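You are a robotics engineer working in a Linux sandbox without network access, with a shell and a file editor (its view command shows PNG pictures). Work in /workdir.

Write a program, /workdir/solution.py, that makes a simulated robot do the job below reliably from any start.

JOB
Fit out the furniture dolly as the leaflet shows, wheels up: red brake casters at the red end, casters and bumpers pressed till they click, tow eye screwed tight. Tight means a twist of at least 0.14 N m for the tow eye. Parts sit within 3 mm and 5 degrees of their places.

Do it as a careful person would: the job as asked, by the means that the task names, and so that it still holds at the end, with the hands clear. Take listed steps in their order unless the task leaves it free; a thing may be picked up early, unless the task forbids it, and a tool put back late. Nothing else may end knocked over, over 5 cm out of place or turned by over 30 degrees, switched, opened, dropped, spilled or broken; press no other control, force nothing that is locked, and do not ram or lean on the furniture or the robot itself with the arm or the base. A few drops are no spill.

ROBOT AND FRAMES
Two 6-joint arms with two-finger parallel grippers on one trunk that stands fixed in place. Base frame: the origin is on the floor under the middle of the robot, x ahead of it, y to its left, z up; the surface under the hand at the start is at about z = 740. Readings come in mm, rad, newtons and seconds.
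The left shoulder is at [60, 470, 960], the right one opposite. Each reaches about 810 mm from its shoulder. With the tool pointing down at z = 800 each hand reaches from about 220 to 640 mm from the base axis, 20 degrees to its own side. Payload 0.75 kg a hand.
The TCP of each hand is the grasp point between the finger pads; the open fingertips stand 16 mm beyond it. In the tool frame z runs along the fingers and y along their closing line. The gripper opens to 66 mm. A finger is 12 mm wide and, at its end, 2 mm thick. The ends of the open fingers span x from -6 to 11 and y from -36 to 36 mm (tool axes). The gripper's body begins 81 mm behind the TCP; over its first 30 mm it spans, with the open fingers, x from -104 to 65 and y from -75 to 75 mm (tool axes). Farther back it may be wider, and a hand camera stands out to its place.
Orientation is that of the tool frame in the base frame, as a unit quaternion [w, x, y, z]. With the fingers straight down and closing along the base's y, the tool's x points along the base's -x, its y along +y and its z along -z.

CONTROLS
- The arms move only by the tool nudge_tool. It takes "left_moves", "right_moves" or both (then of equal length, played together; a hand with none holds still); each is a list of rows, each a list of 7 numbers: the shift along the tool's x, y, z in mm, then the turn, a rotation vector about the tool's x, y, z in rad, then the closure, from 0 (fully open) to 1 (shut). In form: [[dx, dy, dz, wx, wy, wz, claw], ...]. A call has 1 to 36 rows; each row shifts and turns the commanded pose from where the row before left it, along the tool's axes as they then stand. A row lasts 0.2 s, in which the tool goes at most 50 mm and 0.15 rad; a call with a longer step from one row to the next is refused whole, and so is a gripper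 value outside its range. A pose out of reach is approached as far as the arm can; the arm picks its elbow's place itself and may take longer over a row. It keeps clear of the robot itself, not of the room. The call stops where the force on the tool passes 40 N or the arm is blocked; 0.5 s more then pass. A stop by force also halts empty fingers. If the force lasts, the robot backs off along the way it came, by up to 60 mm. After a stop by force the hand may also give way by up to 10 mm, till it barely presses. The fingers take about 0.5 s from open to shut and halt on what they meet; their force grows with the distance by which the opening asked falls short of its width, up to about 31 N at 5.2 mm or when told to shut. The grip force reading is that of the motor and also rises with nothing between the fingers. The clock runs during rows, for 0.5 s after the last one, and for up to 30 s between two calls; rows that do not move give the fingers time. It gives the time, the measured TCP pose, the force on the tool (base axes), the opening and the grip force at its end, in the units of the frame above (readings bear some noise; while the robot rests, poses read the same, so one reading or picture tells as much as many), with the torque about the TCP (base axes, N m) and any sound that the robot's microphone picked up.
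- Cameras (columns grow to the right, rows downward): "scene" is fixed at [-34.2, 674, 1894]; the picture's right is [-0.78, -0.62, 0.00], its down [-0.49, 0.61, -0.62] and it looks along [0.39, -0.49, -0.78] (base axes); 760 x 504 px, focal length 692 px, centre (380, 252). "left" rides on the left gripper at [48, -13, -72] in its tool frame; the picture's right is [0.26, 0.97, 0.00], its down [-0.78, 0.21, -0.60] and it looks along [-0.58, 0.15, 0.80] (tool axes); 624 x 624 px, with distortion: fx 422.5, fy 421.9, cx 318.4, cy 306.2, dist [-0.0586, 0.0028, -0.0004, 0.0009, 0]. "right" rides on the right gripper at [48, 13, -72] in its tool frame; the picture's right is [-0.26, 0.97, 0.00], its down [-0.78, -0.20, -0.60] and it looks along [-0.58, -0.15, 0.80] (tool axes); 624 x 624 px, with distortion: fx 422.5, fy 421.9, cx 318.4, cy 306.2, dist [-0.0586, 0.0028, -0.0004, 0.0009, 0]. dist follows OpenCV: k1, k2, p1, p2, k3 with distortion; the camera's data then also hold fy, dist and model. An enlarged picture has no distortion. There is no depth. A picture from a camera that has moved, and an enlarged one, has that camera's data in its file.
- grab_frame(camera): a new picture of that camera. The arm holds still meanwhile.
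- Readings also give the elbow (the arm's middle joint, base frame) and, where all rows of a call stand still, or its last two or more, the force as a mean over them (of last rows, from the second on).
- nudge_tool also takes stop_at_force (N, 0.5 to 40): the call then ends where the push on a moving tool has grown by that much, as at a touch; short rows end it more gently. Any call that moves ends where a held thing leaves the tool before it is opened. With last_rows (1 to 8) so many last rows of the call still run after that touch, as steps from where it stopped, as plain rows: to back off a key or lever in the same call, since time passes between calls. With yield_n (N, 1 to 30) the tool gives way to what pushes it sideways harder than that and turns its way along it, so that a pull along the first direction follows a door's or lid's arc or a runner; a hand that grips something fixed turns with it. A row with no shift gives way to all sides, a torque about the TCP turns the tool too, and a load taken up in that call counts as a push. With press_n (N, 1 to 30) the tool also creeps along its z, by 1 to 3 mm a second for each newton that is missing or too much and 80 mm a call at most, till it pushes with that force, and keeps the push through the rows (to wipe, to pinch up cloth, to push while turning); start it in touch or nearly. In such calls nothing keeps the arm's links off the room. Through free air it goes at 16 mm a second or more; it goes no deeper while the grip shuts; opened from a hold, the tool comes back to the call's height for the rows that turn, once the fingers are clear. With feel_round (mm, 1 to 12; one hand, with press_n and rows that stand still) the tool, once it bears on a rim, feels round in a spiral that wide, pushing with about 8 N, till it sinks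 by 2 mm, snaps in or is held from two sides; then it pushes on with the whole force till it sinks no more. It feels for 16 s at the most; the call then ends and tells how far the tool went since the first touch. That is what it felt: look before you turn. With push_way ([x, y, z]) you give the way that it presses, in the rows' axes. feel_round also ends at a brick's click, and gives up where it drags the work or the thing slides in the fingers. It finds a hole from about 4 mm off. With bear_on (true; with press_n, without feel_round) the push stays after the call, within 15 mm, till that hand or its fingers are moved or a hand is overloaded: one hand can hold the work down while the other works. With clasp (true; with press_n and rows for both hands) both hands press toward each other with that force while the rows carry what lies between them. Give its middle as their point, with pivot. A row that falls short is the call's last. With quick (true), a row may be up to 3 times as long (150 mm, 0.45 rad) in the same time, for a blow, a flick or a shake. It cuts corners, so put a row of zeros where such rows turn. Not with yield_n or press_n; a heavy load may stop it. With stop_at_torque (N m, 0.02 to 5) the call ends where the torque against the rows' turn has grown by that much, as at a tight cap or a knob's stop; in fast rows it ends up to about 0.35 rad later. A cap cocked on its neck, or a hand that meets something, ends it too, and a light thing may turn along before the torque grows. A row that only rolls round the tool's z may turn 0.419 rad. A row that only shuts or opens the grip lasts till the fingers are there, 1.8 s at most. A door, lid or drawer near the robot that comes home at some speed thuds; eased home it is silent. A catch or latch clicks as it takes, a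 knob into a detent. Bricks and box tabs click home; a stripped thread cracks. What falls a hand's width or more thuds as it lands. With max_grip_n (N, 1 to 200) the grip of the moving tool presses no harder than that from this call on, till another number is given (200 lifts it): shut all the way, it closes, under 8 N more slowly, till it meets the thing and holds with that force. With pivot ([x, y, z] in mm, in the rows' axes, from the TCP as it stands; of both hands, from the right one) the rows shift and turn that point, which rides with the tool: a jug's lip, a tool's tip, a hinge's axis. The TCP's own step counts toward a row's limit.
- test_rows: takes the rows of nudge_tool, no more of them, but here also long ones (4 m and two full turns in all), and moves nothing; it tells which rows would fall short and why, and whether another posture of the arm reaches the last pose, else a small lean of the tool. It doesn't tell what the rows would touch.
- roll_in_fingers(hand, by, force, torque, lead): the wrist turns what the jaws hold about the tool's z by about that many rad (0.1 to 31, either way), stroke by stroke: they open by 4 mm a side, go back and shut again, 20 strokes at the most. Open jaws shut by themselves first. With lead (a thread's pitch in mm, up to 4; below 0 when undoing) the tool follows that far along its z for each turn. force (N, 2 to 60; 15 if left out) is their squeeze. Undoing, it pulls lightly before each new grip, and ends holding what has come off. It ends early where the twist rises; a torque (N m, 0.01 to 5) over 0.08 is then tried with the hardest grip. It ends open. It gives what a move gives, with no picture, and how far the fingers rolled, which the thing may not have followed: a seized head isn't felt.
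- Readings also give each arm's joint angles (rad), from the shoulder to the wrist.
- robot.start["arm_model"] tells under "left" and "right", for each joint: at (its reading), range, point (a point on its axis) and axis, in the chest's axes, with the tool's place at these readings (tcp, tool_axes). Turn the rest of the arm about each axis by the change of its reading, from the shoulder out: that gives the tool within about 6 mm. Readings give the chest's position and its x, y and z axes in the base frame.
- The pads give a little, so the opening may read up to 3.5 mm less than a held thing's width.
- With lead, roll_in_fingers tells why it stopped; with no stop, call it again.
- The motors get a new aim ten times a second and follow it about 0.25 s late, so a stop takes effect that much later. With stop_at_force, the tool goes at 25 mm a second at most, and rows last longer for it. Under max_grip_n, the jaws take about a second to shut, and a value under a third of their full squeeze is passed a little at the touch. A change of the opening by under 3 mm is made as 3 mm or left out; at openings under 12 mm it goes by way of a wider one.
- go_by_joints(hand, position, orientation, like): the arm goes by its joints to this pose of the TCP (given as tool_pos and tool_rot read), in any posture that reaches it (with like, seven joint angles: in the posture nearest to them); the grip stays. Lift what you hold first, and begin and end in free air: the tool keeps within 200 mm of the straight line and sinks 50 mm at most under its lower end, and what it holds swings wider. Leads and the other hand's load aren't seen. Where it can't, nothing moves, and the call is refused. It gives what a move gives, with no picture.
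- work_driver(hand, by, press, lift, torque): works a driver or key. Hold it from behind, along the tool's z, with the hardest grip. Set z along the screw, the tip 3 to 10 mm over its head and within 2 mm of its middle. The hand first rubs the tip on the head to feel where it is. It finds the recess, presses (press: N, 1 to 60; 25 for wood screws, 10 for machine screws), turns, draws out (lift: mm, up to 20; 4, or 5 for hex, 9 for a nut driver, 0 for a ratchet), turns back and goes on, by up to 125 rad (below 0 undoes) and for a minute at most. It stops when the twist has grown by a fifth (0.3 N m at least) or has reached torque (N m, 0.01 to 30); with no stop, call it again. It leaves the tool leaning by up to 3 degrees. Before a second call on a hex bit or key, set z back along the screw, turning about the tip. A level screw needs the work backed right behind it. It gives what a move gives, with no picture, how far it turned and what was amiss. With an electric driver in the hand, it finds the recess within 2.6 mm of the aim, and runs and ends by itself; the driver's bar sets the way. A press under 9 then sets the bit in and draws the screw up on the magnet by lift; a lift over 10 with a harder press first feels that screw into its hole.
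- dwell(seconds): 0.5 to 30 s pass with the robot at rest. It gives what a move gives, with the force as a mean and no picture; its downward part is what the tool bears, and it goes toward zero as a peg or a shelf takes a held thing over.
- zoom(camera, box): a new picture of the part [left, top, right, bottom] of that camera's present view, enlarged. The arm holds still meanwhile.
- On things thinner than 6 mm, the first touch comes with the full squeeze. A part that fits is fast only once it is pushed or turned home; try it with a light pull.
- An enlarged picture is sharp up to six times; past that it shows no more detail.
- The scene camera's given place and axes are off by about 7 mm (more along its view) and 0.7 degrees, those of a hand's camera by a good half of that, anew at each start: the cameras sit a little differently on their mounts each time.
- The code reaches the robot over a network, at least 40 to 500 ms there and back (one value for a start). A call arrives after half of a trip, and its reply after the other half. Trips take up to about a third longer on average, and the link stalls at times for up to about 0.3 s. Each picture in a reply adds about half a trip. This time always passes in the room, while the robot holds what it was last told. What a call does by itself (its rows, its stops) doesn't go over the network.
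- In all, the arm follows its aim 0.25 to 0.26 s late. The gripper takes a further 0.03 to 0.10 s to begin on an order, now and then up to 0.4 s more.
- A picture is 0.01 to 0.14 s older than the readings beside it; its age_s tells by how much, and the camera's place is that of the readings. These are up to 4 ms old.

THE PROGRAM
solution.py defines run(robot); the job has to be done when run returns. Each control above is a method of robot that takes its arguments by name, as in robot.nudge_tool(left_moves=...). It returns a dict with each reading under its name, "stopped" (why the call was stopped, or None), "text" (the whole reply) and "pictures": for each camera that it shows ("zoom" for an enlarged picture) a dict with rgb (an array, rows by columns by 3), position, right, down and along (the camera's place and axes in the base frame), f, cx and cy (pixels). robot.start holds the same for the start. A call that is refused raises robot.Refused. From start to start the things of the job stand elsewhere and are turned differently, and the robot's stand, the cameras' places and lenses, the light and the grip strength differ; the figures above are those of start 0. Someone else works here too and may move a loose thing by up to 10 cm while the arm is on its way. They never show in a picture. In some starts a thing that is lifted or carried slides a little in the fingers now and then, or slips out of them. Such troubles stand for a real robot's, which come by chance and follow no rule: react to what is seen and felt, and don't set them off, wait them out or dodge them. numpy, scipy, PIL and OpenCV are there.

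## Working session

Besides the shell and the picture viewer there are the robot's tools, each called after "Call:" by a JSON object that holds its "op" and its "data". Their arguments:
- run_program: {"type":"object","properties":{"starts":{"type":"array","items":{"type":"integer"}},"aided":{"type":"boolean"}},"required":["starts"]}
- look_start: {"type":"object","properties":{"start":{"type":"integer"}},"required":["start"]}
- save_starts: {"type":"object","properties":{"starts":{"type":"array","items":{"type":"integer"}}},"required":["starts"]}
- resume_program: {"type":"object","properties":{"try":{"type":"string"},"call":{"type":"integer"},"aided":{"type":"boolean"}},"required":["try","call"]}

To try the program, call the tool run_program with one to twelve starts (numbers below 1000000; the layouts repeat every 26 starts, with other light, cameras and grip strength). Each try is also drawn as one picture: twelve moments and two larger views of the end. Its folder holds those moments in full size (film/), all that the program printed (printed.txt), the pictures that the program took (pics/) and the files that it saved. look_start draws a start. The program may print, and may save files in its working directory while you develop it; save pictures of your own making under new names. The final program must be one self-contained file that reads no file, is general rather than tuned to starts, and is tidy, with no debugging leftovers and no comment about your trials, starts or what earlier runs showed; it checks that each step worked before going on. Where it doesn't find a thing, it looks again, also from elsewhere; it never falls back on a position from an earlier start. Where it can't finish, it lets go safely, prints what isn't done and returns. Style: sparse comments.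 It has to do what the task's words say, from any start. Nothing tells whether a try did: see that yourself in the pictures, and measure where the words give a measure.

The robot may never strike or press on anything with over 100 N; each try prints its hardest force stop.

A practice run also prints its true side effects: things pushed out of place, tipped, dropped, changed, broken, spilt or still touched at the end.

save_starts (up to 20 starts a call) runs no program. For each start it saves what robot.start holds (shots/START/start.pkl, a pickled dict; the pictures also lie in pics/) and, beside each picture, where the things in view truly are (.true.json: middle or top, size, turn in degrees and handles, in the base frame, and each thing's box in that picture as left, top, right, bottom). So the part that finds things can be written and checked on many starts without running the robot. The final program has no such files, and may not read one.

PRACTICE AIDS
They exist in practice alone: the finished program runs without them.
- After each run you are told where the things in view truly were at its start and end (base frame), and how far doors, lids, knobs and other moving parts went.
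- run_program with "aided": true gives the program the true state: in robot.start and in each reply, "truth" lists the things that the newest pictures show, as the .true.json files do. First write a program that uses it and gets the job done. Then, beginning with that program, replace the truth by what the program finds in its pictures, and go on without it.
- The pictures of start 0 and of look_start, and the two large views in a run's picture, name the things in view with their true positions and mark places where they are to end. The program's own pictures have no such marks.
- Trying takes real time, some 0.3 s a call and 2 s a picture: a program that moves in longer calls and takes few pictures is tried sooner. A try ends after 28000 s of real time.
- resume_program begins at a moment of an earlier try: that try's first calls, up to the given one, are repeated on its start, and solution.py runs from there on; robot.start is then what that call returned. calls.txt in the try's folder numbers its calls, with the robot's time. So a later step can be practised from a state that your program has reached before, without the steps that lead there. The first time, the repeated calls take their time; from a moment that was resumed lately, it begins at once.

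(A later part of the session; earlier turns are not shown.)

```bash
cd /workdir; ls; ls src exp tools runs; wc -l src/* exp/* tools/*
```

```text
__pycache__
exp
pics
runs
shots
solution.py
src
start0
tools
exp:
base.py
e1.py
e2.py
e3.py
e4.py
e5.py
e6.py
e7.py
spy.py
views.py

runs:
002_start0
003_start12
004_start12
005_start12
006_start12
007_start12
007_start9
008_start12
009_start12
010_start12
011_start12
012_start0
012_start1
012_start10
012_start11
012_start2
012_start3
012_start4
012_start5
012_start6
012_start7
012_start8
012_start9

src:
a_geom.py
b_model.py
c_parts.py
d_arm.py
e_body.py

tools:
cv.py
dev.py
lay.py
log.py
mk.sh
mont.py
reach.py
  147 src/a_geom.py
  242 src/b_model.py
   77 src/c_parts.py
  138 src/d_arm.py
  173 src/e_body.py
   43 exp/base.py
   28 exp/e1.py
   15 exp/e2.py
   45 exp/e3.py
   32 exp/e4.py
   22 exp/e5.py
    7 exp/e6.py
   25 exp/e7.py
  122 exp/spy.py
   21 exp/views.py
   25 tools/cv.py
   49 tools/dev.py
    8 tools/lay.py
   18 tools/log.py
    2 tools/mk.sh
   10 tools/mont.py
   12 tools/reach.py
 1261 total
```

```bash
cd /workdir; cat src/a_geom.py src/b_model.py src/c_parts.py
```

```text
import itertools
import math

import cv2
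import numpy as np
from scipy import ndimage
from scipy.spatial import ConvexHull
from scipy.spatial.transform import Rotation

HANDS = ("left", "right")
TABLE = 740.0
EX, EY, EZ = np.eye(3)
DEG = math.pi / 180


# ---------------------------------------------------------------- geometry

def vec(*values):
    return np.array(values, float)


def norm(v):
    return float(np.linalg.norm(v))


def unit(v):
    v = np.asarray(v, float)
    return v / np.maximum(np.linalg.norm(v, axis=-1, keepdims=True), 1e-12)


def wrap(angle):
    return (angle + math.pi) % (2 * math.pi) - math.pi


def turn(v):
    return cv2.Rodrigues(np.asarray(v, float).reshape(3, 1))[0]


def rotvec(R):
    return Rotation.from_matrix(R).as_rotvec()


def heading(v):
    return math.atan2(v[1], v[0])


def swing(a, b):
    """The shortest rotation that takes direction a to direction b."""
    axis = np.cross(a, b)
    return turn(unit(axis) * math.atan2(norm(axis), np.dot(a, b)))


class Pose:
    def __init__(self, p=(0, 0, 0), R=None):
        self.p = np.array(p, float)
        self.R = np.eye(3) if R is None else np.array(R, float)

    def __matmul__(self, other):
        if isinstance(other, Pose):
            return Pose(self.p + self.R @ other.p, self.R @ other.R)
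        return np.asarray(other, float) @ self.R.T + self.p

    def inv(self):
        return Pose(-self.R.T @ self.p, self.R.T)

    def moved(self, shift):
        return Pose(self.p + shift, self.R)

    def turned(self, R, about=None):
        about = self.p if about is None else about
        return Pose(about + R @ (self.p - about), R @ self.R)

    def toward(self, other, share):
        step = turn(rotvec(other.R @ self.R.T) * share)
        return Pose(self.p + share * (other.p - self.p), step @ self.R)

    @property
    def yaw(self):
        return heading(self.R[:, 0])


def flat(x, y, yaw=0.0, z=TABLE):
    return Pose((x, y, z), turn(EZ * yaw))


class Picture:
    """A camera picture with its lens and the camera's pose as given."""

    def __init__(self, data):
        self.rgb = np.asarray(data["rgb"])[..., :3].astype(np.float32)
        u, _, v = np.linalg.svd(np.array([data["right"], data["down"], data["along"]], float).T)
        self.given = Pose(data["position"], u @ v)
        self.pose = self.given
        self.f = vec(data["f"], data.get("fy", data["f"]))
        self.centre = vec(data["cx"], data["cy"]) - 0.5
        self.dist = np.array(data.get("dist", np.zeros(5)), float)
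        self.size = vec(self.rgb.shape[1], self.rgb.shape[0])
        self.hidden = np.zeros(self.rgb.shape[:2], bool)
        self.blurs = {}

    def pixels(self, points):
        """Pixels of points given in the camera's own axes."""
        depth = np.maximum(points[..., 2], 1.0)
        x, y = np.clip(points[..., 0] / depth, -2, 2), np.clip(points[..., 1] / depth, -2, 2)
        r = np.minimum(x * x + y * y, 2.5)
        k1, k2, p1, p2, k3 = self.dist
        gain = 1 + r * (k1 + r * (k2 + r * k3))
        xy = np.stack([x * gain + 2 * p1 * x * y + p2 * (r + 2 * x * x),
                       y * gain + 2 * p2 * x * y + p1 * (r + 2 * y * y)], -1)
        return xy * self.f + self.centre

    def project(self, points):
        return self.pixels(self.pose.inv() @ points)

    def rays(self, pixels):
        """Directions of pixels in the camera's own axes."""
        want = np.asarray(pixels, float)
        ray = np.concatenate([(want - self.centre) / self.f, np.ones(want.shape[:-1] + (1,))], -1)
        for _ in range(4 if self.dist.any() else 0):
            ray[..., :2] += (want - self.pixels(ray)) / self.f
        return ray

    def on_level(self, pixels, z):
        ray = self.rays(pixels) @ self.pose.R.T
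        return self.pose.p + ray * ((z - self.pose.p[2]) / np.minimum(ray[..., 2:], -1e-3))

    def shows(self, pixels, margin=3):
        inside = np.all((pixels >= margin) & (pixels <= self.size - 1 - margin), -1)
        at = np.clip(np.rint(pixels), 0, self.size - 1).astype(int)
        return inside & ~self.hidden[at[..., 1], at[..., 0]]

    def blurred(self, sigma):
        if sigma not in self.blurs:
            self.blurs[sigma] = cv2.GaussianBlur(self.rgb, (0, 0), sigma)
        return self.blurs[sigma]

    def colours(self, pixels, sigma=0.7):
        return sample(self.blurred(sigma), pixels)


def sample(image, pixels):
    at = np.asarray(pixels, np.float32)
    count = at.size // 2
    grid = np.zeros((-(-max(count, 1) // 512) * 512, 2), np.float32)
    grid[:count] = at.reshape(-1, 2)
    out = cv2.remap(image, grid.reshape(-1, 512, 2), None, cv2.INTER_LINEAR, borderMode=cv2.BORDER_REPLICATE)
    return out.reshape((-1,) + image.shape[2:])[:count].reshape(at.shape[:-1] + image.shape[2:])


# ---------------------------------------------------------------- shapes

PAINT = {"table": (140, 140, 140), "wood": (218, 173, 118), "red": (192, 64, 62), "hole": (38, 24, 14),
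         "white": (228, 228, 226), "black": (50, 50, 54), "void": (14, 14, 14), "yellow": (224, 188, 58),
         "grey": (100, 102, 108), "hub": (56, 56, 58), "block": (142, 105, 76), "screw": (190, 190, 192),
         "steel": (150, 150, 150), "brass": (180, 150, 70), "bore": (110, 110, 108), "finger": (26, 26, 28)}
PAINT_INDEX = {name: i for i, name in enumerate(PAINT)}
COLOURS = np.array(list(PAINT.values()), float)
DARK = [PAINT_INDEX[name] for name in ("hole", "black", "void", "finger", "hub")]
SHINY = [PAINT_INDEX[name] for name in ("steel", "brass")]


class Solid:
    """A convex body of one colour."""

    def __init__(self, points, paint, used=True):
        points = np.asarray(points, float)
        hull = ConvexHull(points)
        self.paint, self.used = PAINT_INDEX[paint], used
        self.corners = points[hull.vertices]
        self.planes = hull.equations[np.unique(hull.equations.round(5), axis=0, return_index=True)[1]]
        self.centre = (points.min(0) + points.max(0)) / 2
        self.radius = np.linalg.norm(points - self.centre, axis=1).max() + 0.1
        face, corner = np.nonzero(hull.neighbors > np.arange(len(hull.neighbors))[:, None])
        sides = np.stack([hull.equations[face], hull.equations[hull.neighbors[face, corner]]], 1)
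        ends = np.stack([points[hull.simplices[face, (corner + k) % 3]] for k in (1, 2)], 1)
        bend = np.sum(sides[:, 0, :3] * sides[:, 1, :3], 1)
        real = bend < 0.99995
        self.sides, self.ends, self.sharp = sides[real], ends[real], bend[real] < 0.5

    def outline(self, eye):
        front = self.sides[..., :3] @ eye + self.sides[..., 3] > 0
        return self.ends[(front[:, 0] != front[:, 1]) | (front[:, 0] & self.sharp)]

    def hit(self, eye, rays):
        """Distance along each unit ray and the normal met; infinite for a miss."""
        reach, normal = np.full(len(rays), np.inf), np.zeros((len(rays), 3))
        offset = self.centre - eye
        near = np.nonzero(offset @ offset - (rays @ offset) ** 2 < self.radius ** 2)[0]
        if len(near):
            slope = rays[near] @ self.planes[:, :3].T
            slope[np.abs(slope) < 1e-9] = 1e-9
            at = -(self.planes[:, :3] @ eye + self.planes[:, 3]) / slope
            entry = np.where(slope < 0, at, -np.inf)
            first = entry.max(1)
            met = (first < np.where(slope > 0, at, np.inf).min(1)) & (first > 0)
            reach[near[met]], normal[near[met]] = first[met], self.planes[entry[met].argmax(1), :3]
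        return reach, normal


def box(xs, ys, zs, paint, used=True):
    return Solid(list(itertools.product(xs, ys, zs)), paint, used)


def lathe(profile, paint, at=(0, 0, 0), axis=EZ, sides=32, used=True):
    angles = np.arange(sides) * 2 * math.pi / sides
    grow = 2 / (1 + math.cos(math.pi / sides))
    points = [(r * grow * math.cos(a), r * grow * math.sin(a), z) for r, z in profile for a in angles]
    return Solid(Pose(at, swing(EZ, axis)) @ points, paint, used)


def disc(radius, paint, at, axis=EZ, thick=0.06, used=True):
    return lathe([(radius, 0), (radius, thick)], paint, at, axis, 24, used)


def cast(scene, eye, rays):
    """What the rays meet first among (solids, pose) pairs: distance, paint and normal."""
    reach, paint = np.full(len(rays), np.inf), np.zeros(len(rays), int)
    normal = np.tile(EZ, (len(rays), 1))
    for solids, pose in scene:
        local_eye, local_rays = pose.inv() @ eye, rays @ pose.R
        for solid in solids:
            distance, met = solid.hit(local_eye, local_rays)
            nearer = distance < reach
            reach[nearer], paint[nearer], normal[nearer] = distance[nearer], solid.paint, met[nearer] @ pose.R.T
    return reach, paint, normal


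# ---------------------------------------------------------------- fitting a shape to a picture

class Edges:
    """Points on the visible edges of a shape, with the change of colour expected across each."""

    def __init__(self, picture, solids, pose, others=(), spacing=5.0, backdrop="table", margin=0):
        to_camera = picture.pose.inv() @ pose
        ends = np.concatenate([s.outline(to_camera.inv().p) for s in solids if s.used])
        length = np.linalg.norm(ends[:, 1] - ends[:, 0], axis=1)
        which = np.repeat(np.arange(len(ends)), np.ceil(length / 0.5).astype(int))
        share = (np.arange(len(which)) - np.searchsorted(which, which) + 0.5) / np.bincount(which)[which]
        way = unit(ends[which, 1] - ends[which, 0])
        points = ends[which, 0] + way * (share * length[which])[:, None]
        seen = to_camera @ points
        pixels = picture.pixels(seen)
        along = picture.pixels(to_camera @ (points + 0.5 * way)) - pixels
        run = np.cumsum(np.minimum(np.linalg.norm(along, axis=1), spacing))
        keep = (np.diff(np.floor(run / spacing), prepend=0) > 0) & (seen[:, 2] > 15)
        keep &= np.all(np.abs(seen[:, :2]) < 1.2 * seen[:, 2:], 1)
        keep &= np.all((pixels > -margin) & (pixels < picture.size + margin), 1)
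        points, seen, pixels = points[keep], seen[keep], pixels[keep]
        across = unit(along[keep])[:, ::-1] * (1, -1)

        rays = [unit(seen)] + [unit(picture.rays(pixels + side * 1.3 * across)) for side in (1, -1)]
        reach, paint, normal = cast([(solids, pose), *others], picture.pose.p, np.concatenate(rays) @ picture.pose.R.T)
        reach, paint, normal = reach.reshape(3, -1), paint.reshape(3, -1)[1:], normal.reshape(3, -1, 3)[1:]
        beyond = np.isinf(reach[1:])
        paint[beyond] = PAINT_INDEX[backdrop or "table"]
        colour = COLOURS[paint] * (0.62 + 0.38 * np.clip(normal[..., 2:], 0, 1))
        hue = unit(colour[0]) - unit(colour[1])
        dark = np.isin(paint, DARK).any(0)
        by_hue = (np.linalg.norm(hue, axis=1) > 0.1) & ~dark
        step = colour[0] - colour[1]
        probe = np.where(by_hue[:, None], unit(hue), np.sign(step.sum(1, keepdims=True) + 1e-6) * unit(np.ones(3)))
        contrast = np.sum(probe * step, 1) / (colour.mean((0, 2)) + 15)
        loose = np.isin(paint, SHINY).any(0) & ~by_hue & ~dark
        loose |= (paint == PAINT_INDEX["white"]).any(0) & ~by_hue & (contrast < 0.2)
        if backdrop is None:
            loose |= beyond.any(0) & ~dark
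        loose &= paint[0] != paint[1]
        keep = (reach[0] > np.linalg.norm(seen, axis=1) - 0.4) & (loose | (contrast > 0.1))
        keep &= ~np.isin(paint, SHINY).all(0)
        if not np.isin(PAINT_INDEX["finger"], [s.paint for s in solids]):
            keep &= (paint != PAINT_INDEX["finger"]).all(0)
        self.points, self.pixels, self.across = points[keep], pixels[keep], across[keep]
        self.probe, self.loose = probe[keep], loose[keep]
        self.contrast = np.where(loose, 0.4, np.clip(contrast, 0.15, 1.0))[keep]
        self.weight = np.where(loose, 0.4, np.where(paint[0] == paint[1], 0.4, 1.0))[keep]

    def response(self, picture, pixels, sigma, pick=slice(None)):
        """How well the picture shows each edge at these pixels (edges by places by 2); 1 is as expected."""
        reach = self.across[pick, None] * (0.6 + 0.9 * sigma)
        ahead, behind = picture.colours(pixels + reach, sigma), picture.colours(pixels - reach, sigma)
        change = ahead - behind
        value = np.where(self.loose[pick, None], np.linalg.norm(change, axis=2), np.sum(change * self.probe[pick, None], 2))
        light = ndimage.uniform_filter1d((ahead + behind).mean(2) / 2, 5, axis=1, mode="nearest") + 15
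        return value / light / (0.6 * self.contrast[pick, None]) * picture.shows(pixels)


def spread(shift, tilt, spin=None, axes=None):
    """Covariance of a pose's error: a shift in mm and a turn in degrees."""
    angles = np.broadcast_to(tilt, 3) if spin is None else (tilt, tilt, spin)
    cov = np.diag(np.r_[np.broadcast_to(shift, 3), np.array(angles) * DEG] ** 2)
    both = np.kron(np.eye(2), np.eye(3) if axes is None else axes)
    return both @ cov @ both.T


def skew(v):
    return np.cross(np.eye(3), v)


def about(cov, lever):
    """The same covariance told at a point that lies `lever` from the first."""
    move = np.eye(6)
    move[:3, 3:] = -skew(lever)
    return move @ cov @ move.T


def gap(pose, base):
    return np.r_[pose.p - base.p, rotvec(pose.R @ base.R.T)]


def stepped(pose, delta):
    return Pose(pose.p + delta[:3], turn(delta[3:]) @ pose.R)


class Fit:
    def __init__(self, pose, information=None, score=0.0, count=0):
        self.pose, self.score, self.count = pose, score, count
        self.information = np.zeros((6, 6)) if information is None else information


def pixel_slopes(picture, edges, pose):
    arms = edges.points @ pose.R.T
    moves = [np.tile(e, (len(arms), 1)) for e in np.eye(3)] + [np.cross(e, arms) for e in np.eye(3)]
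    here = picture.project(arms + pose.p)
    steps = [0.05] * 3 + [0.0005] * 3
    return here, np.stack([np.sum((picture.project(arms + pose.p + m * s) - here) * edges.across, 1) / s
                           for m, s in zip(moves, steps)], 1)


def slide(picture, solids, pose, radius, others=(), backdrop="table", best=1):
    """Turns of the line of sight, up to `radius` pixels, that lay the shape best on the picture."""
    edges = Edges(picture, solids, pose, others, 4.0, backdrop, margin=radius / 2)
    if len(edges.points) < 8:
        return []
    pick = slice(None, None, max(1, len(edges.points) // 260))
    pitch = 2.0 if radius <= 40 else 3.0
    steps = np.arange(-math.ceil(radius / pitch), math.ceil(radius / pitch) + 1) * pitch
    shifts = np.stack(np.meshgrid(steps, steps), -1).reshape(-1, 2)
    value = np.clip(edges.response(picture, edges.pixels[pick, None] + shifts, pitch * 0.8, pick), -0.3, 0.8)
    score = (edges.weight[pick] @ value / edges.weight[pick].sum()).reshape(len(steps), -1)
    peaks = np.flatnonzero(score == ndimage.maximum_filter(score, 5))
    middle, found = edges.pixels.mean(0), []
    for i in peaks[np.argsort(-score.flat[peaks])][:best]:
        sight = unit(picture.rays(np.array([middle, middle + shifts[i]]))) @ picture.pose.R.T
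        found.append((score.flat[i], swing(*sight)))
    return found


def refine(picture, solids, pose, cov, others=(), backdrop="table", prior=None, reaches=(9, 6, 4, 3, 2.5)):
    """Least squares on the edges' offsets, held to the prior pose by its covariance."""
    prior, stiffness = prior or pose, np.linalg.inv(cov)
    fit, edges = Fit(pose), None
    for level, reach in enumerate(reaches):
        if level % 2 == 0:
            edges = Edges(picture, solids, pose, others, 4.0, backdrop)
            if len(edges.points) < 8:
                return Fit(pose)
        here, slopes = pixel_slopes(picture, edges, pose)
        offsets = np.linspace(-reach, reach, 2 * int(2 * reach) + 1)
        value = edges.response(picture, here[:, None] + offsets[:, None] * edges.across[:, None], 1.2 if reach > 4 else 0.7)
        peak = (value[:, 1:-1] >= value[:, :-2]) & (value[:, 1:-1] > value[:, 2:])
        merit = peak * np.minimum(value[:, 1:-1], 0.8 + 0.2 * value[:, 1:-1]) * np.exp(-0.7 * (offsets[1:-1] / reach) ** 2)
        at, rows = merit.argmax(1) + 1, np.arange(len(here))
        left, top, right = value[rows, at - 1], value[rows, at], value[rows, at + 1]
        offset = offsets[at] + (offsets[1] - offsets[0]) * 0.5 * np.clip((right - left) / (2 * top - left - right + 1e-9), -1, 1)
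        strength = np.clip((top - 0.15) / 0.4, 0, 1) * (merit.max(1) > 0) * edges.weight
        delta, lag = np.zeros(6), gap(pose, prior)
        for scale in (0.6 * reach, 0.4 * reach, 0.3 * reach, 0.3 * reach):
            weight = strength / (1 + ((offset - slopes @ delta) / scale) ** 2) ** 2
            information = slopes.T @ (slopes * weight[:, None]) / 1.5 ** 2
            delta = np.linalg.solve(information + stiffness, slopes.T @ (weight * offset) / 1.5 ** 2 - stiffness @ lag)
        pose = stepped(pose, delta)
        good = strength * (np.abs(offset - slopes @ delta) < 1.5)
        in_view = edges.weight * picture.shows(here)
        fit = Fit(pose, information, good.sum() / max(in_view.sum(), 8), good.sum())
    return fit


def locate(picture, solids, guesses, cov, radius, others=(), backdrop="table", tries=2):
    """The best fit of a shape near any of the guessed poses."""
    starts = [(score, guess, R) for guess in guesses
              for score, R in slide(picture, solids, guess, radius, others, backdrop, tries)]
    starts.sort(key=lambda start: -start[0])
    fits = [Fit(guesses[0])]
    for score, guess, R in starts[:tries]:
        if score > 0.6 * starts[0][0]:
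            moved = Pose(guess.turned(R, picture.pose.p).p, guess.R)
            eased = cov + spread(norm(moved.p - guess.p) / 2, 0)
            fits.append(refine(picture, solids, moved, eased, others, backdrop, guess))
    return max(fits, key=lambda fit: fit.score * min(fit.count, 40))


# ---------------------------------------------------------------- the things, in their own axes (mm)

RAIL_TOP, BAR_TOP, BLOCK_TOP = 41.0, 22.0, 34.0
FLANGE, SHANK, STEM, EYE_SHANK = 10.0, 28.0, 30.0, 11.0
SOCKETS = [vec(x, y, RAIL_TOP) for x in (-125, 125) for y in (-82.5, 82.5)]
INSERT = vec(0, -82.5, RAIL_TOP)
PIN_X, PIN_Y, PIN_HEIGHT = 152.3, 24.0, 17.0
AXLE = vec(14, 0, 43)


def frame_shape():
    solids = [disc(8, "brass", INSERT, used=False), disc(4.15, "hole", INSERT, thick=0.12)]
    for side in (-1, 1):
        solids += [box((-160, 160), (55 * side, 110 * side), (BAR_TOP, RAIL_TOP), "wood"),
                   box((90 * side, 160 * side), (-110, 110), (2, BAR_TOP), "red" if side > 0 else "wood"),
                   box((91 * side, 159 * side), (-109, 109), (0, 2), "void", used=False),
                   box((147.5, 159), (56.5 * side, 108.5 * side), (RAIL_TOP, RAIL_TOP + 0.06), "red")]
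        for end in (-1, 1):
            solids += [disc(4, "screw", (101 * end, y * side, RAIL_TOP), thick=0.5) for y in (65.5, 99.5)]
            solids.append(lathe([(3, 0), (3, PIN_HEIGHT - 4), (1.5, PIN_HEIGHT)], "steel",
                                (PIN_X * end, PIN_Y * side, BAR_TOP), sides=12, used=False))
    return solids + [disc(9.25, "hole", socket) for socket in SOCKETS]


def bushing_shape():
    return [lathe([(14, 0), (14, FLANGE)], "white"), disc(7, "bore", (0, 0, FLANGE)),
            lathe([(6.5, -SHANK), (9, 3.5 - SHANK), (9, 0)], "white")]


def bumper_shape():
    return [box((-17, 17), (-40, 40), (0, 25.8), "black"), box((-12.2, 12.2), (-12.2, 12.2), (25.8, 26), "yellow"),
            *[disc(3.9, "void", (0, y, 25.8)) for y in (-PIN_Y, PIN_Y)]]


def caster_shape(paint):
    tread = [(22.5, -9), (24.25, -8.25), (25, -6.5), (25, 6.5), (24.25, 8.25), (22.5, 9)]
    plate = [(-13.8, 12), (13.6, 12)] + [(AXLE[0] + 7.7 * math.cos(a), AXLE[2] + 7.7 * math.sin(a))
                                         for a in np.arange(5) * math.pi / 4]
    solids = [lathe(tread, paint, AXLE, EY), lathe([(15, -9.2), (15, 9.2)], "hub", AXLE, EY),
              lathe([(14, 0), (16, 2), (16, 10), (14, 12)], "steel"),
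              lathe([(3.2, -STEM), (5, 6 - STEM), (5, 0)], "steel", sides=16)]
    solids += [Solid([(x, side * y, z) for x, z in plate for y in (10.8, 12.8)], "steel") for side in (-1, 1)]
    return solids + [box((12, 40), (-10.5, 10.5), (11.7, 15.5), "red")] * (paint == "red")


def eye_shape():
    ring = [[((14.9 + 3.9 * math.cos(b)) * math.cos(a), 3.9 * math.sin(b), 21.2 + (14.9 + 3.9 * math.cos(b)) * math.sin(a))
             for b in np.arange(12) * math.pi / 6] for a in np.arange(21) * math.pi / 10]
    return [lathe([(9.9, 0), (9.9, 2.6)], "steel"), lathe([(3, -EYE_SHANK), (4, 1 - EYE_SHANK), (4, 0)], "steel", sides=16),
            *[Solid(a + b, "steel") for a, b in zip(ring, ring[1:])]]


def block_shape(half, holes, radius):
    return [box((-half[0], half[0]), (-half[1], half[1]), (0, BLOCK_TOP), "block"),
            *[disc(radius, "hole", hole) for hole in holes]]


def finger_shapes(opening):
    wedge = [(8.4, -0.07, 16), (-1.6, -0.07, 16), (8.3, 1.85, 16), (-1.6, 1.85, 16),
             (22.7, 7.2, -36), (-19.9, 4.9, -36), (18.9, 24.25, -36), (-19.9, 24.25, -36)]
    return [Solid([(x, side * (opening / 2 + y), z) for x, y, z in wedge], "finger") for side in (-1, 1)]


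def carriage_shapes(opening):
    return [box((-26, 25), (side * (opening / 2 + 5), side * (opening / 2 + 60)), (-58, -30), "finger", used=False)
            for side in (-1, 1)]


BUSHING_HOLES = [vec(x, y, BLOCK_TOP) for x in (-30, 30) for y in (-55, 0)]
EYE_HOLE = vec(0, 55, BLOCK_TOP)
CASTER_HOLES = [vec(x, y, BLOCK_TOP) for x in (-35, 35) for y in (-40, 40)]
SHAPES = {"frame": frame_shape(), "bushing": bushing_shape(), "bumper": bumper_shape(), "eye": eye_shape(),
          "plain caster": caster_shape("grey"), "brake caster": caster_shape("red"),
          "bushing block": block_shape((55, 80), BUSHING_HOLES, 9.8),
          "caster block": block_shape((60, 70), CASTER_HOLES, 6.2)}
```

```bash
cd /workdir; cat src/d_arm.py src/e_body.py
```

```text
# ---------------------------------------------------------------- one arm

JOINTS = [0, 1, 3, 4, 5, 6]
OPENING = 66.0
STIFFNESS = vec(70, 220, 250, 50, 60, 10)           # N m per rad
LAG_RISING = vec(-3, -15, -9, -3, -6, -4) / 1000    # reading less aim, of a joint that has just moved that way
LAG_FALLING = vec(3, 28, 7, 4, 5, 5) / 1000
SLACK = vec(1, 2, 2, 2, 2, 4) / 1000                # smaller moves of a joint are not tried


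class Arm:
    """Kinematics and readings of one arm. Poses are true ones, by the calibration, unless called read."""

    def __init__(self, name, start):
        model, self.name = start["arm_model"][name], name
        self.limits = np.array(model["range"])[JOINTS]
        self.points = np.array(model["point"])[JOINTS] + start["chest position"]
        self.axes, self.rest = unit(np.array(model["axis"])[JOINTS]), np.array(model["at"])[JOINTS]
        self.end = Pose(np.add(model["tcp"], start["chest position"]), Rotation.from_matrix(np.array(model["tool_axes"]).T).as_matrix())
        self.points, self.axes, self.end = self.chain(np.zeros(6))
        self.rest = np.zeros(6)
        self.shoulder = self.points[1]
        self.signs = np.sign(self.axes[:, 1] + self.axes[:, 2])
        upper = self.points[2] - self.shoulder
        self.upper, self.crook = norm(upper), math.atan2(upper[0], upper[2])
        self.fore, self.hand = norm(self.points[4] - self.points[2]), norm(self.end.p - self.points[4])
        self.errors = np.zeros(15)   # joint offsets, shift of the stand, shift and turn of the camera
        self.claw = 0.0
        self.read(start)
        self.aim, self.push = self.q - (LAG_RISING + LAG_FALLING) / 2, np.zeros(6)
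        self.given_mount = self.read_pose.inv() @ Picture(start["pictures"][name]).given

    def chain(self, q):
        moved, points, axes = Pose(), [], []
        for point, axis, angle in zip(self.points, self.axes, q - self.rest):
            points.append(moved @ point)
            axes.append(moved.R @ axis)
            moved = moved @ Pose().turned(turn(axis * angle), point)
        return np.array(points), np.array(axes), moved @ self.end

    def forward(self, q):
        return self.chain(q)[2]

    def jacobian(self, q, point=None):
        points, axes, tool = self.chain(q)
        return np.vstack([np.cross(axes, (tool.p if point is None else point) - points).T, axes.T])

    def tool_at(self, q, errors=None):
        errors = self.errors if errors is None else errors
        return self.forward(q + errors[:6]).moved(errors[6:9])

    def mount(self, errors=None):
        errors = self.errors if errors is None else errors
        return self.given_mount @ Pose(errors[9:12], turn(errors[12:]))

    @property
    def tool(self):
        return self.tool_at(self.q)

    def stretch(self, pose):
        """Distance from the shoulder to the wrist with the tool at this pose."""
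        return norm(pose @ vec(0, 0, -self.hand) - self.shoulder - self.errors[6:9])

    def solve(self, pose, near=None, strict=True):
        """Joint readings for a pose, elbow up. Out of reach: None, or unless strict the nearest that it gets."""
        wrist = pose @ vec(0, 0, -self.hand) - self.shoulder - self.errors[6:9]
        span = min(norm(wrist), self.upper + self.fore - 1.5)
        azimuth, dip = heading(wrist), math.atan2(math.hypot(*wrist[:2]), wrist[2])
        bend = math.acos(np.clip((span ** 2 - self.upper ** 2 - self.fore ** 2) / (2 * self.upper * self.fore), -1, 1))
        lean = dip - math.atan2(self.fore * math.sin(bend), self.upper + self.fore * math.cos(bend))
        rest = (turn(EZ * azimuth) @ turn(EY * (lean + bend))).T @ pose.R
        roll, pitch = heading(rest[:, 2]), math.acos(np.clip(rest[2, 2], -1, 1))
        spin = math.atan2(rest[2, 1], -rest[2, 0])
        options = [vec(azimuth, lean - self.crook, bend + self.crook, wrap(roll + flip), pitch * (-1 if flip else 1),
                       wrap(spin + flip)) * self.signs - self.errors[:6] for flip in (0, math.pi)]
        if near is None:
            q = min(options, key=lambda q: abs(q[3]))
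        else:
            q = min((near + wrap(q - near) for q in options), key=lambda q: np.abs(q - near)[3:].sum())
        inside = np.all(np.abs(q - self.limits.mean(1)) < np.ptp(self.limits, axis=1) / 2 - 0.06)
        return q if not strict or (inside and norm(wrist) <= span) else None

    def read(self, reply):
        w, x, y, z = reply[self.name + "_tool_rot"]
        self.q = np.array(reply[self.name + "_joint angles"])[JOINTS]
        self.settle_on(Pose(reply[self.name + "_tool_pos"], Rotation.from_quat([x, y, z, w]).as_matrix()))
        self.opening = reply[self.name + "_grip_width"]
        self.force = np.array(reply.get(self.name + "_mean force", reply[self.name + "_contact_force"]))
        self.torque = np.array(reply[self.name + "_torque"])

    def settle_on(self, read_pose):
        """Sharpen the rounded joint readings with a reading of the tool's pose."""
        weights = vec(1, 1, 1, 200, 200, 200)
        J = self.jacobian(self.q) * weights[:, None]
        miss = gap(read_pose, self.forward(self.q)) * weights
        self.q = self.q + np.linalg.solve(J.T @ J + 400 * np.eye(6), J.T @ miss)
        self.read_pose = read_pose

    def line(self, q_from, q_to):
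        """Joint readings along a straight line of the TCP, a row apart."""
        a, b = self.tool_at(q_from), self.tool_at(q_to)
        sweep = np.abs(q_to - q_from)
        steps = math.ceil(max(norm(b.p - a.p) / 28, norm(rotvec(b.R @ a.R.T)) / 0.13, sweep.max() / 0.16, 1))
        path = []
        for share in np.arange(1, steps) / steps:
            blend = q_from + share * (q_to - q_from)
            path.append(self.solve(Pose(a.p + share * (b.p - a.p), self.tool_at(blend).R), blend, strict=False))
        return path + [q_to]

    def rows(self, path, force=None, point=None):
        """Rows that lead the soft joints along a path of readings and then push with a force at a point."""
        aims, at = [self.aim + self.push], self.q
        self.run = np.zeros(6)
        self.push = np.zeros(6) if force is None else self.jacobian(self.q, point)[:3].T @ force / 1000 / STIFFNESS
        for q in path:
            step = np.where(np.abs(q - at) > SLACK, q - at, 0)
            self.aim = np.where(step != 0, q - np.where(step > 0, LAG_RISING, LAG_FALLING), self.aim)
            self.run = step + self.run * (self.run * step >= 0)
            at = at + step
            aims.append(self.aim + self.push)
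        poses, rows = [self.forward(q) for q in aims], []
        for a, b in zip(poses, poses[1:]):
            parts = math.ceil(max(norm(b.p - a.p) / 48, norm(rotvec(a.R.T @ b.R)) / 0.145, 1))
            for k in range(parts):
                step = a.toward(b, k / parts).inv() @ a.toward(b, (k + 1) / parts)
                rows.append([*map(float, step.p), *map(float, rotvec(step.R)), float(self.claw)])
        return rows

    def rested_freely(self):
        """After a move through free air the readings tell where the aim lies."""
        lag = np.clip(self.q - self.aim, LAG_RISING, LAG_FALLING)
        edge = np.where(self.run > 0, LAG_RISING, LAG_FALLING)
        self.aim = self.q - np.where(np.abs(self.run) > 3 * SLACK, 0.6 * edge + 0.4 * lag, lag)

    def still(self, count):
        return [[0.0] * 6 + [float(self.claw)]] * count


# ---------------------------------------------------------------- both arms, the cameras and their calibration

def downward(yaw, tilt=0.0):
    """Fingers down with the camera looking along `yaw`; a tilt swings the fingers that way too."""
    return turn(EZ * yaw) @ turn(-EY * tilt) @ np.diag([-1.0, 1.0, -1.0])


def outline_mask(picture, scene, margin):
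    mask = np.zeros(picture.hidden.shape, np.uint8)
    for solids, pose in scene:
        for solid in solids:
            ends = picture.pose.inv() @ pose @ solid.ends
            seen = (ends[:, :1] + np.linspace(0, 1, 9)[:, None] * (ends[:, 1:] - ends[:, :1])).reshape(-1, 3)
            seen = seen[np.all(np.abs(seen[:, :2]) < 1.5 * seen[:, 2:], 1)]
            if len(seen) > 2:
                cv2.fillConvexPoly(mask, cv2.convexHull(np.rint(picture.pixels(seen)).astype(np.int32)), 1)
    return cv2.dilate(mask, np.ones((2 * margin + 1,) * 2, np.uint8)) > 0


def colour_cast(picture):
    """Gains that make the picture's plain grey surfaces grey."""
    rgb = picture.rgb[::4, ::4].reshape(-1, 3)
    rgb = rgb[(rgb.min(1) > 60) & (rgb.max(1) < 245)]
    gains = np.ones(3)
    for width in (0.3, 0.15, 0.08):
        tint = rgb * gains / (rgb * gains).mean(1, keepdims=True)
        plain = np.ptp(tint, axis=1) < width
        if plain.sum() > 300:
            gains /= np.median(tint[plain], 0)
    return gains.astype(np.float32)


class Body:
    ARM_DOUBT = np.r_[vec(0.8, 1, 1.2, 2.5, 2.5, 2.5) * DEG, [6] * 3, 3, 3, 7, [0.3 * DEG] * 3]
    SCENE_DOUBT = np.r_[5, 5, 9, [0.5 * DEG] * 3]
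    FRAME_DOUBT = vec(60, 60, 15 * DEG)
    SLOTS = {"left": slice(0, 15), "right": slice(15, 30), "scene": slice(30, 36), "frame": slice(36, 39)}

    def __init__(self, robot):
        self.robot = robot
        self.arms = {name: Arm(name, robot.start) for name in HANDS}
        self.state = np.zeros(39)
        self.cov = np.diag(np.r_[self.ARM_DOUBT, self.ARM_DOUBT, self.SCENE_DOUBT, self.FRAME_DOUBT] ** 2)
        for name, arm in self.arms.items():
            arm.errors = self.state[self.SLOTS[name]]
        self.gains = {name: colour_cast(Picture(data)) for name, data in robot.start["pictures"].items()}
        self.heard = []

    @property
    def frame(self):
        return flat(*self.state[self.SLOTS["frame"]])

    def reset_frame(self, pose, shift, spin):
        slot = self.SLOTS["frame"]
        self.state[slot] = (*pose.p[:2], pose.yaw)
        self.cov[slot], self.cov[:, slot] = 0, 0
        self.cov[slot, slot] = np.diag(vec(shift, shift, spin * DEG) ** 2)

    def call(self, control, **arguments):
        reply = getattr(self.robot, control)(**arguments)
        if "left_tool_pos" in reply:
            for arm in self.arms.values():
                arm.read(reply)
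        return reply

    def play(self, arm, rows, **options):
        for first in range(0, len(rows), 36):
            reply = self.call("nudge_tool", **{arm.name + "_moves": rows[first:first + 36]}, **options)
            if reply["stopped"]:
                arm.aim, arm.push, arm.run = arm.q.copy(), np.zeros(6), np.zeros(6)
                break
        return reply

    def follow(self, arm, targets, claw=None, free=True, **options):
        """Straight lines through poses or joint readings."""
        path = [arm.q]
        for target in targets:
            q = arm.solve(target, path[-1], strict=False) if isinstance(target, Pose) else target
            path += arm.line(path[-1], q)
        arm.claw = arm.claw if claw is None else claw
        reply = self.play(arm, arm.rows(path[1:]) + arm.still(1), **options)
        if free:
            arm.rested_freely()
        return reply

    def trim(self, arm, pose, point=(0, 0, 12), sideways=0.8, upright=1.5, tries=4):
        """Work off what is left between the tool and a pose nearby, as seen at a point that rides with the tool."""
        for attempt in range(tries + 1):
            at = arm.tool @ point
            miss = np.r_[pose @ point - at, gap(pose, arm.tool)[3:]]
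            if norm(miss[:2]) < sideways and abs(miss[2]) < upright and norm(miss[3:]) < 1.2 * DEG:
                return True
            if attempt < tries:
                weights = vec(1, 1, 0.8 / upright, 35, 35, 35)
                J = arm.jacobian(arm.q, at) * weights[:, None]
                options = []
                for used in ([0, 1, 2, 3, 4, 5], [0, 2, 3, 4, 5], [0, 3, 4, 5], [3, 4, 5]):
                    step = np.zeros(6)
                    step[used] = np.linalg.solve(J[:, used].T @ J[:, used] + 30 * np.eye(len(used)), J[:, used].T @ (miss * weights))
                    options.append((norm(J @ step - miss * weights) ** 2 + 0.35 * len(used), step))
                self.play(arm, arm.rows([arm.q + min(options, key=lambda option: option[0])[1]]) + arm.still(1))
                arm.rested_freely()
        return False

    def grip(self, arm, claw, **options):
        arm.claw = claw
        return self.play(arm, arm.still(3), **options)

    def camera_pose(self, picture, state):
        errors = state[self.SLOTS[picture.camera]]
        if picture.camera == "scene":
            return picture.given @ Pose(errors[:3], turn(errors[3:]))
        arm = self.arms[picture.camera]
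        return arm.tool_at(picture.q, errors) @ arm.mount(errors)

    def develop(self, camera, data):
        picture = Picture(data)
        picture.camera = camera
        picture.rgb *= self.gains[camera]
        if camera != "scene":
            arm = self.arms[camera]
            arm.settle_on(picture.given @ arm.given_mount.inv())
            picture.q, picture.opening = arm.q, arm.opening
        self.aim(picture)
        return picture

    def aim(self, picture):
        """Give a picture its camera's pose by the present calibration."""
        picture.pose = self.camera_pose(picture, self.state)
        if picture.camera != "scene":
            picture.tool = picture.pose @ self.arms[picture.camera].mount().inv()
            hand = finger_shapes(picture.opening) + carriage_shapes(picture.opening)
            picture.hidden = outline_mask(picture, [(hand, picture.tool)], 4)

    def photo(self, camera, box=None):
        if box is None:
            return self.develop(camera, self.call("grab_frame", camera=camera)["pictures"][camera])
        return self.develop(camera, self.call("zoom", camera=camera, box=[int(v) for v in box])["pictures"]["zoom"])

    def learn(self, picture, fit, placed, noise):
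        """Kalman update from a fit of something whose pose follows from the state."""
        def miss(state):
            return gap(picture.pose @ self.camera_pose(picture, state).inv() @ placed(state), fit.pose)

        information = np.linalg.solve(np.eye(6) + fit.information @ noise, fit.information)
        before, state = self.state.copy(), self.state.copy()
        for _ in range(2):
            left = miss(state)
            H = np.stack([(miss(state + 1e-5 * e) - left) / 1e-5 for e in np.eye(len(state))], 1)
            gain = self.cov @ H.T @ np.linalg.solve(np.eye(6) + information @ H @ self.cov @ H.T, information)
            innovation = H @ (state - before) - left
            state = before + gain @ innovation
        surprise = innovation @ np.linalg.solve(np.eye(6) + information @ H @ self.cov @ H.T, information) @ innovation
        return state, self.cov - gain @ H @ self.cov, surprise

    def accept(self, state, cov):
        self.state[:], self.cov = state, (cov + cov.T) / 2

    def calibrate_mount(self, picture):
        """Find how the camera sits on its mount from the open fingers that it sees."""
        arm, slot = self.arms[picture.camera], self.SLOTS[picture.camera]
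        picture.rgb = np.maximum(picture.rgb, 0.45 * np.percentile(picture.rgb, 85))
        picture.hidden[:] = False
        picture.hidden[440:] = True
        cov = about(spread((4, 4, 8), 0.3, axes=picture.pose.R), picture.tool.p - picture.pose.p)
        guesses = [picture.tool.moved(picture.pose.R[:, 2] * depth) for depth in range(-20, 21, 5)]
        fit = locate(picture, finger_shapes(picture.opening), guesses, cov, 66, tries=4)
        if fit.score > 0.4:
            self.accept(*self.learn(picture, fit, lambda state: arm.tool_at(picture.q, state[slot]), spread(0.3, 1.0))[:2])
        self.aim(picture)
        return fit
```

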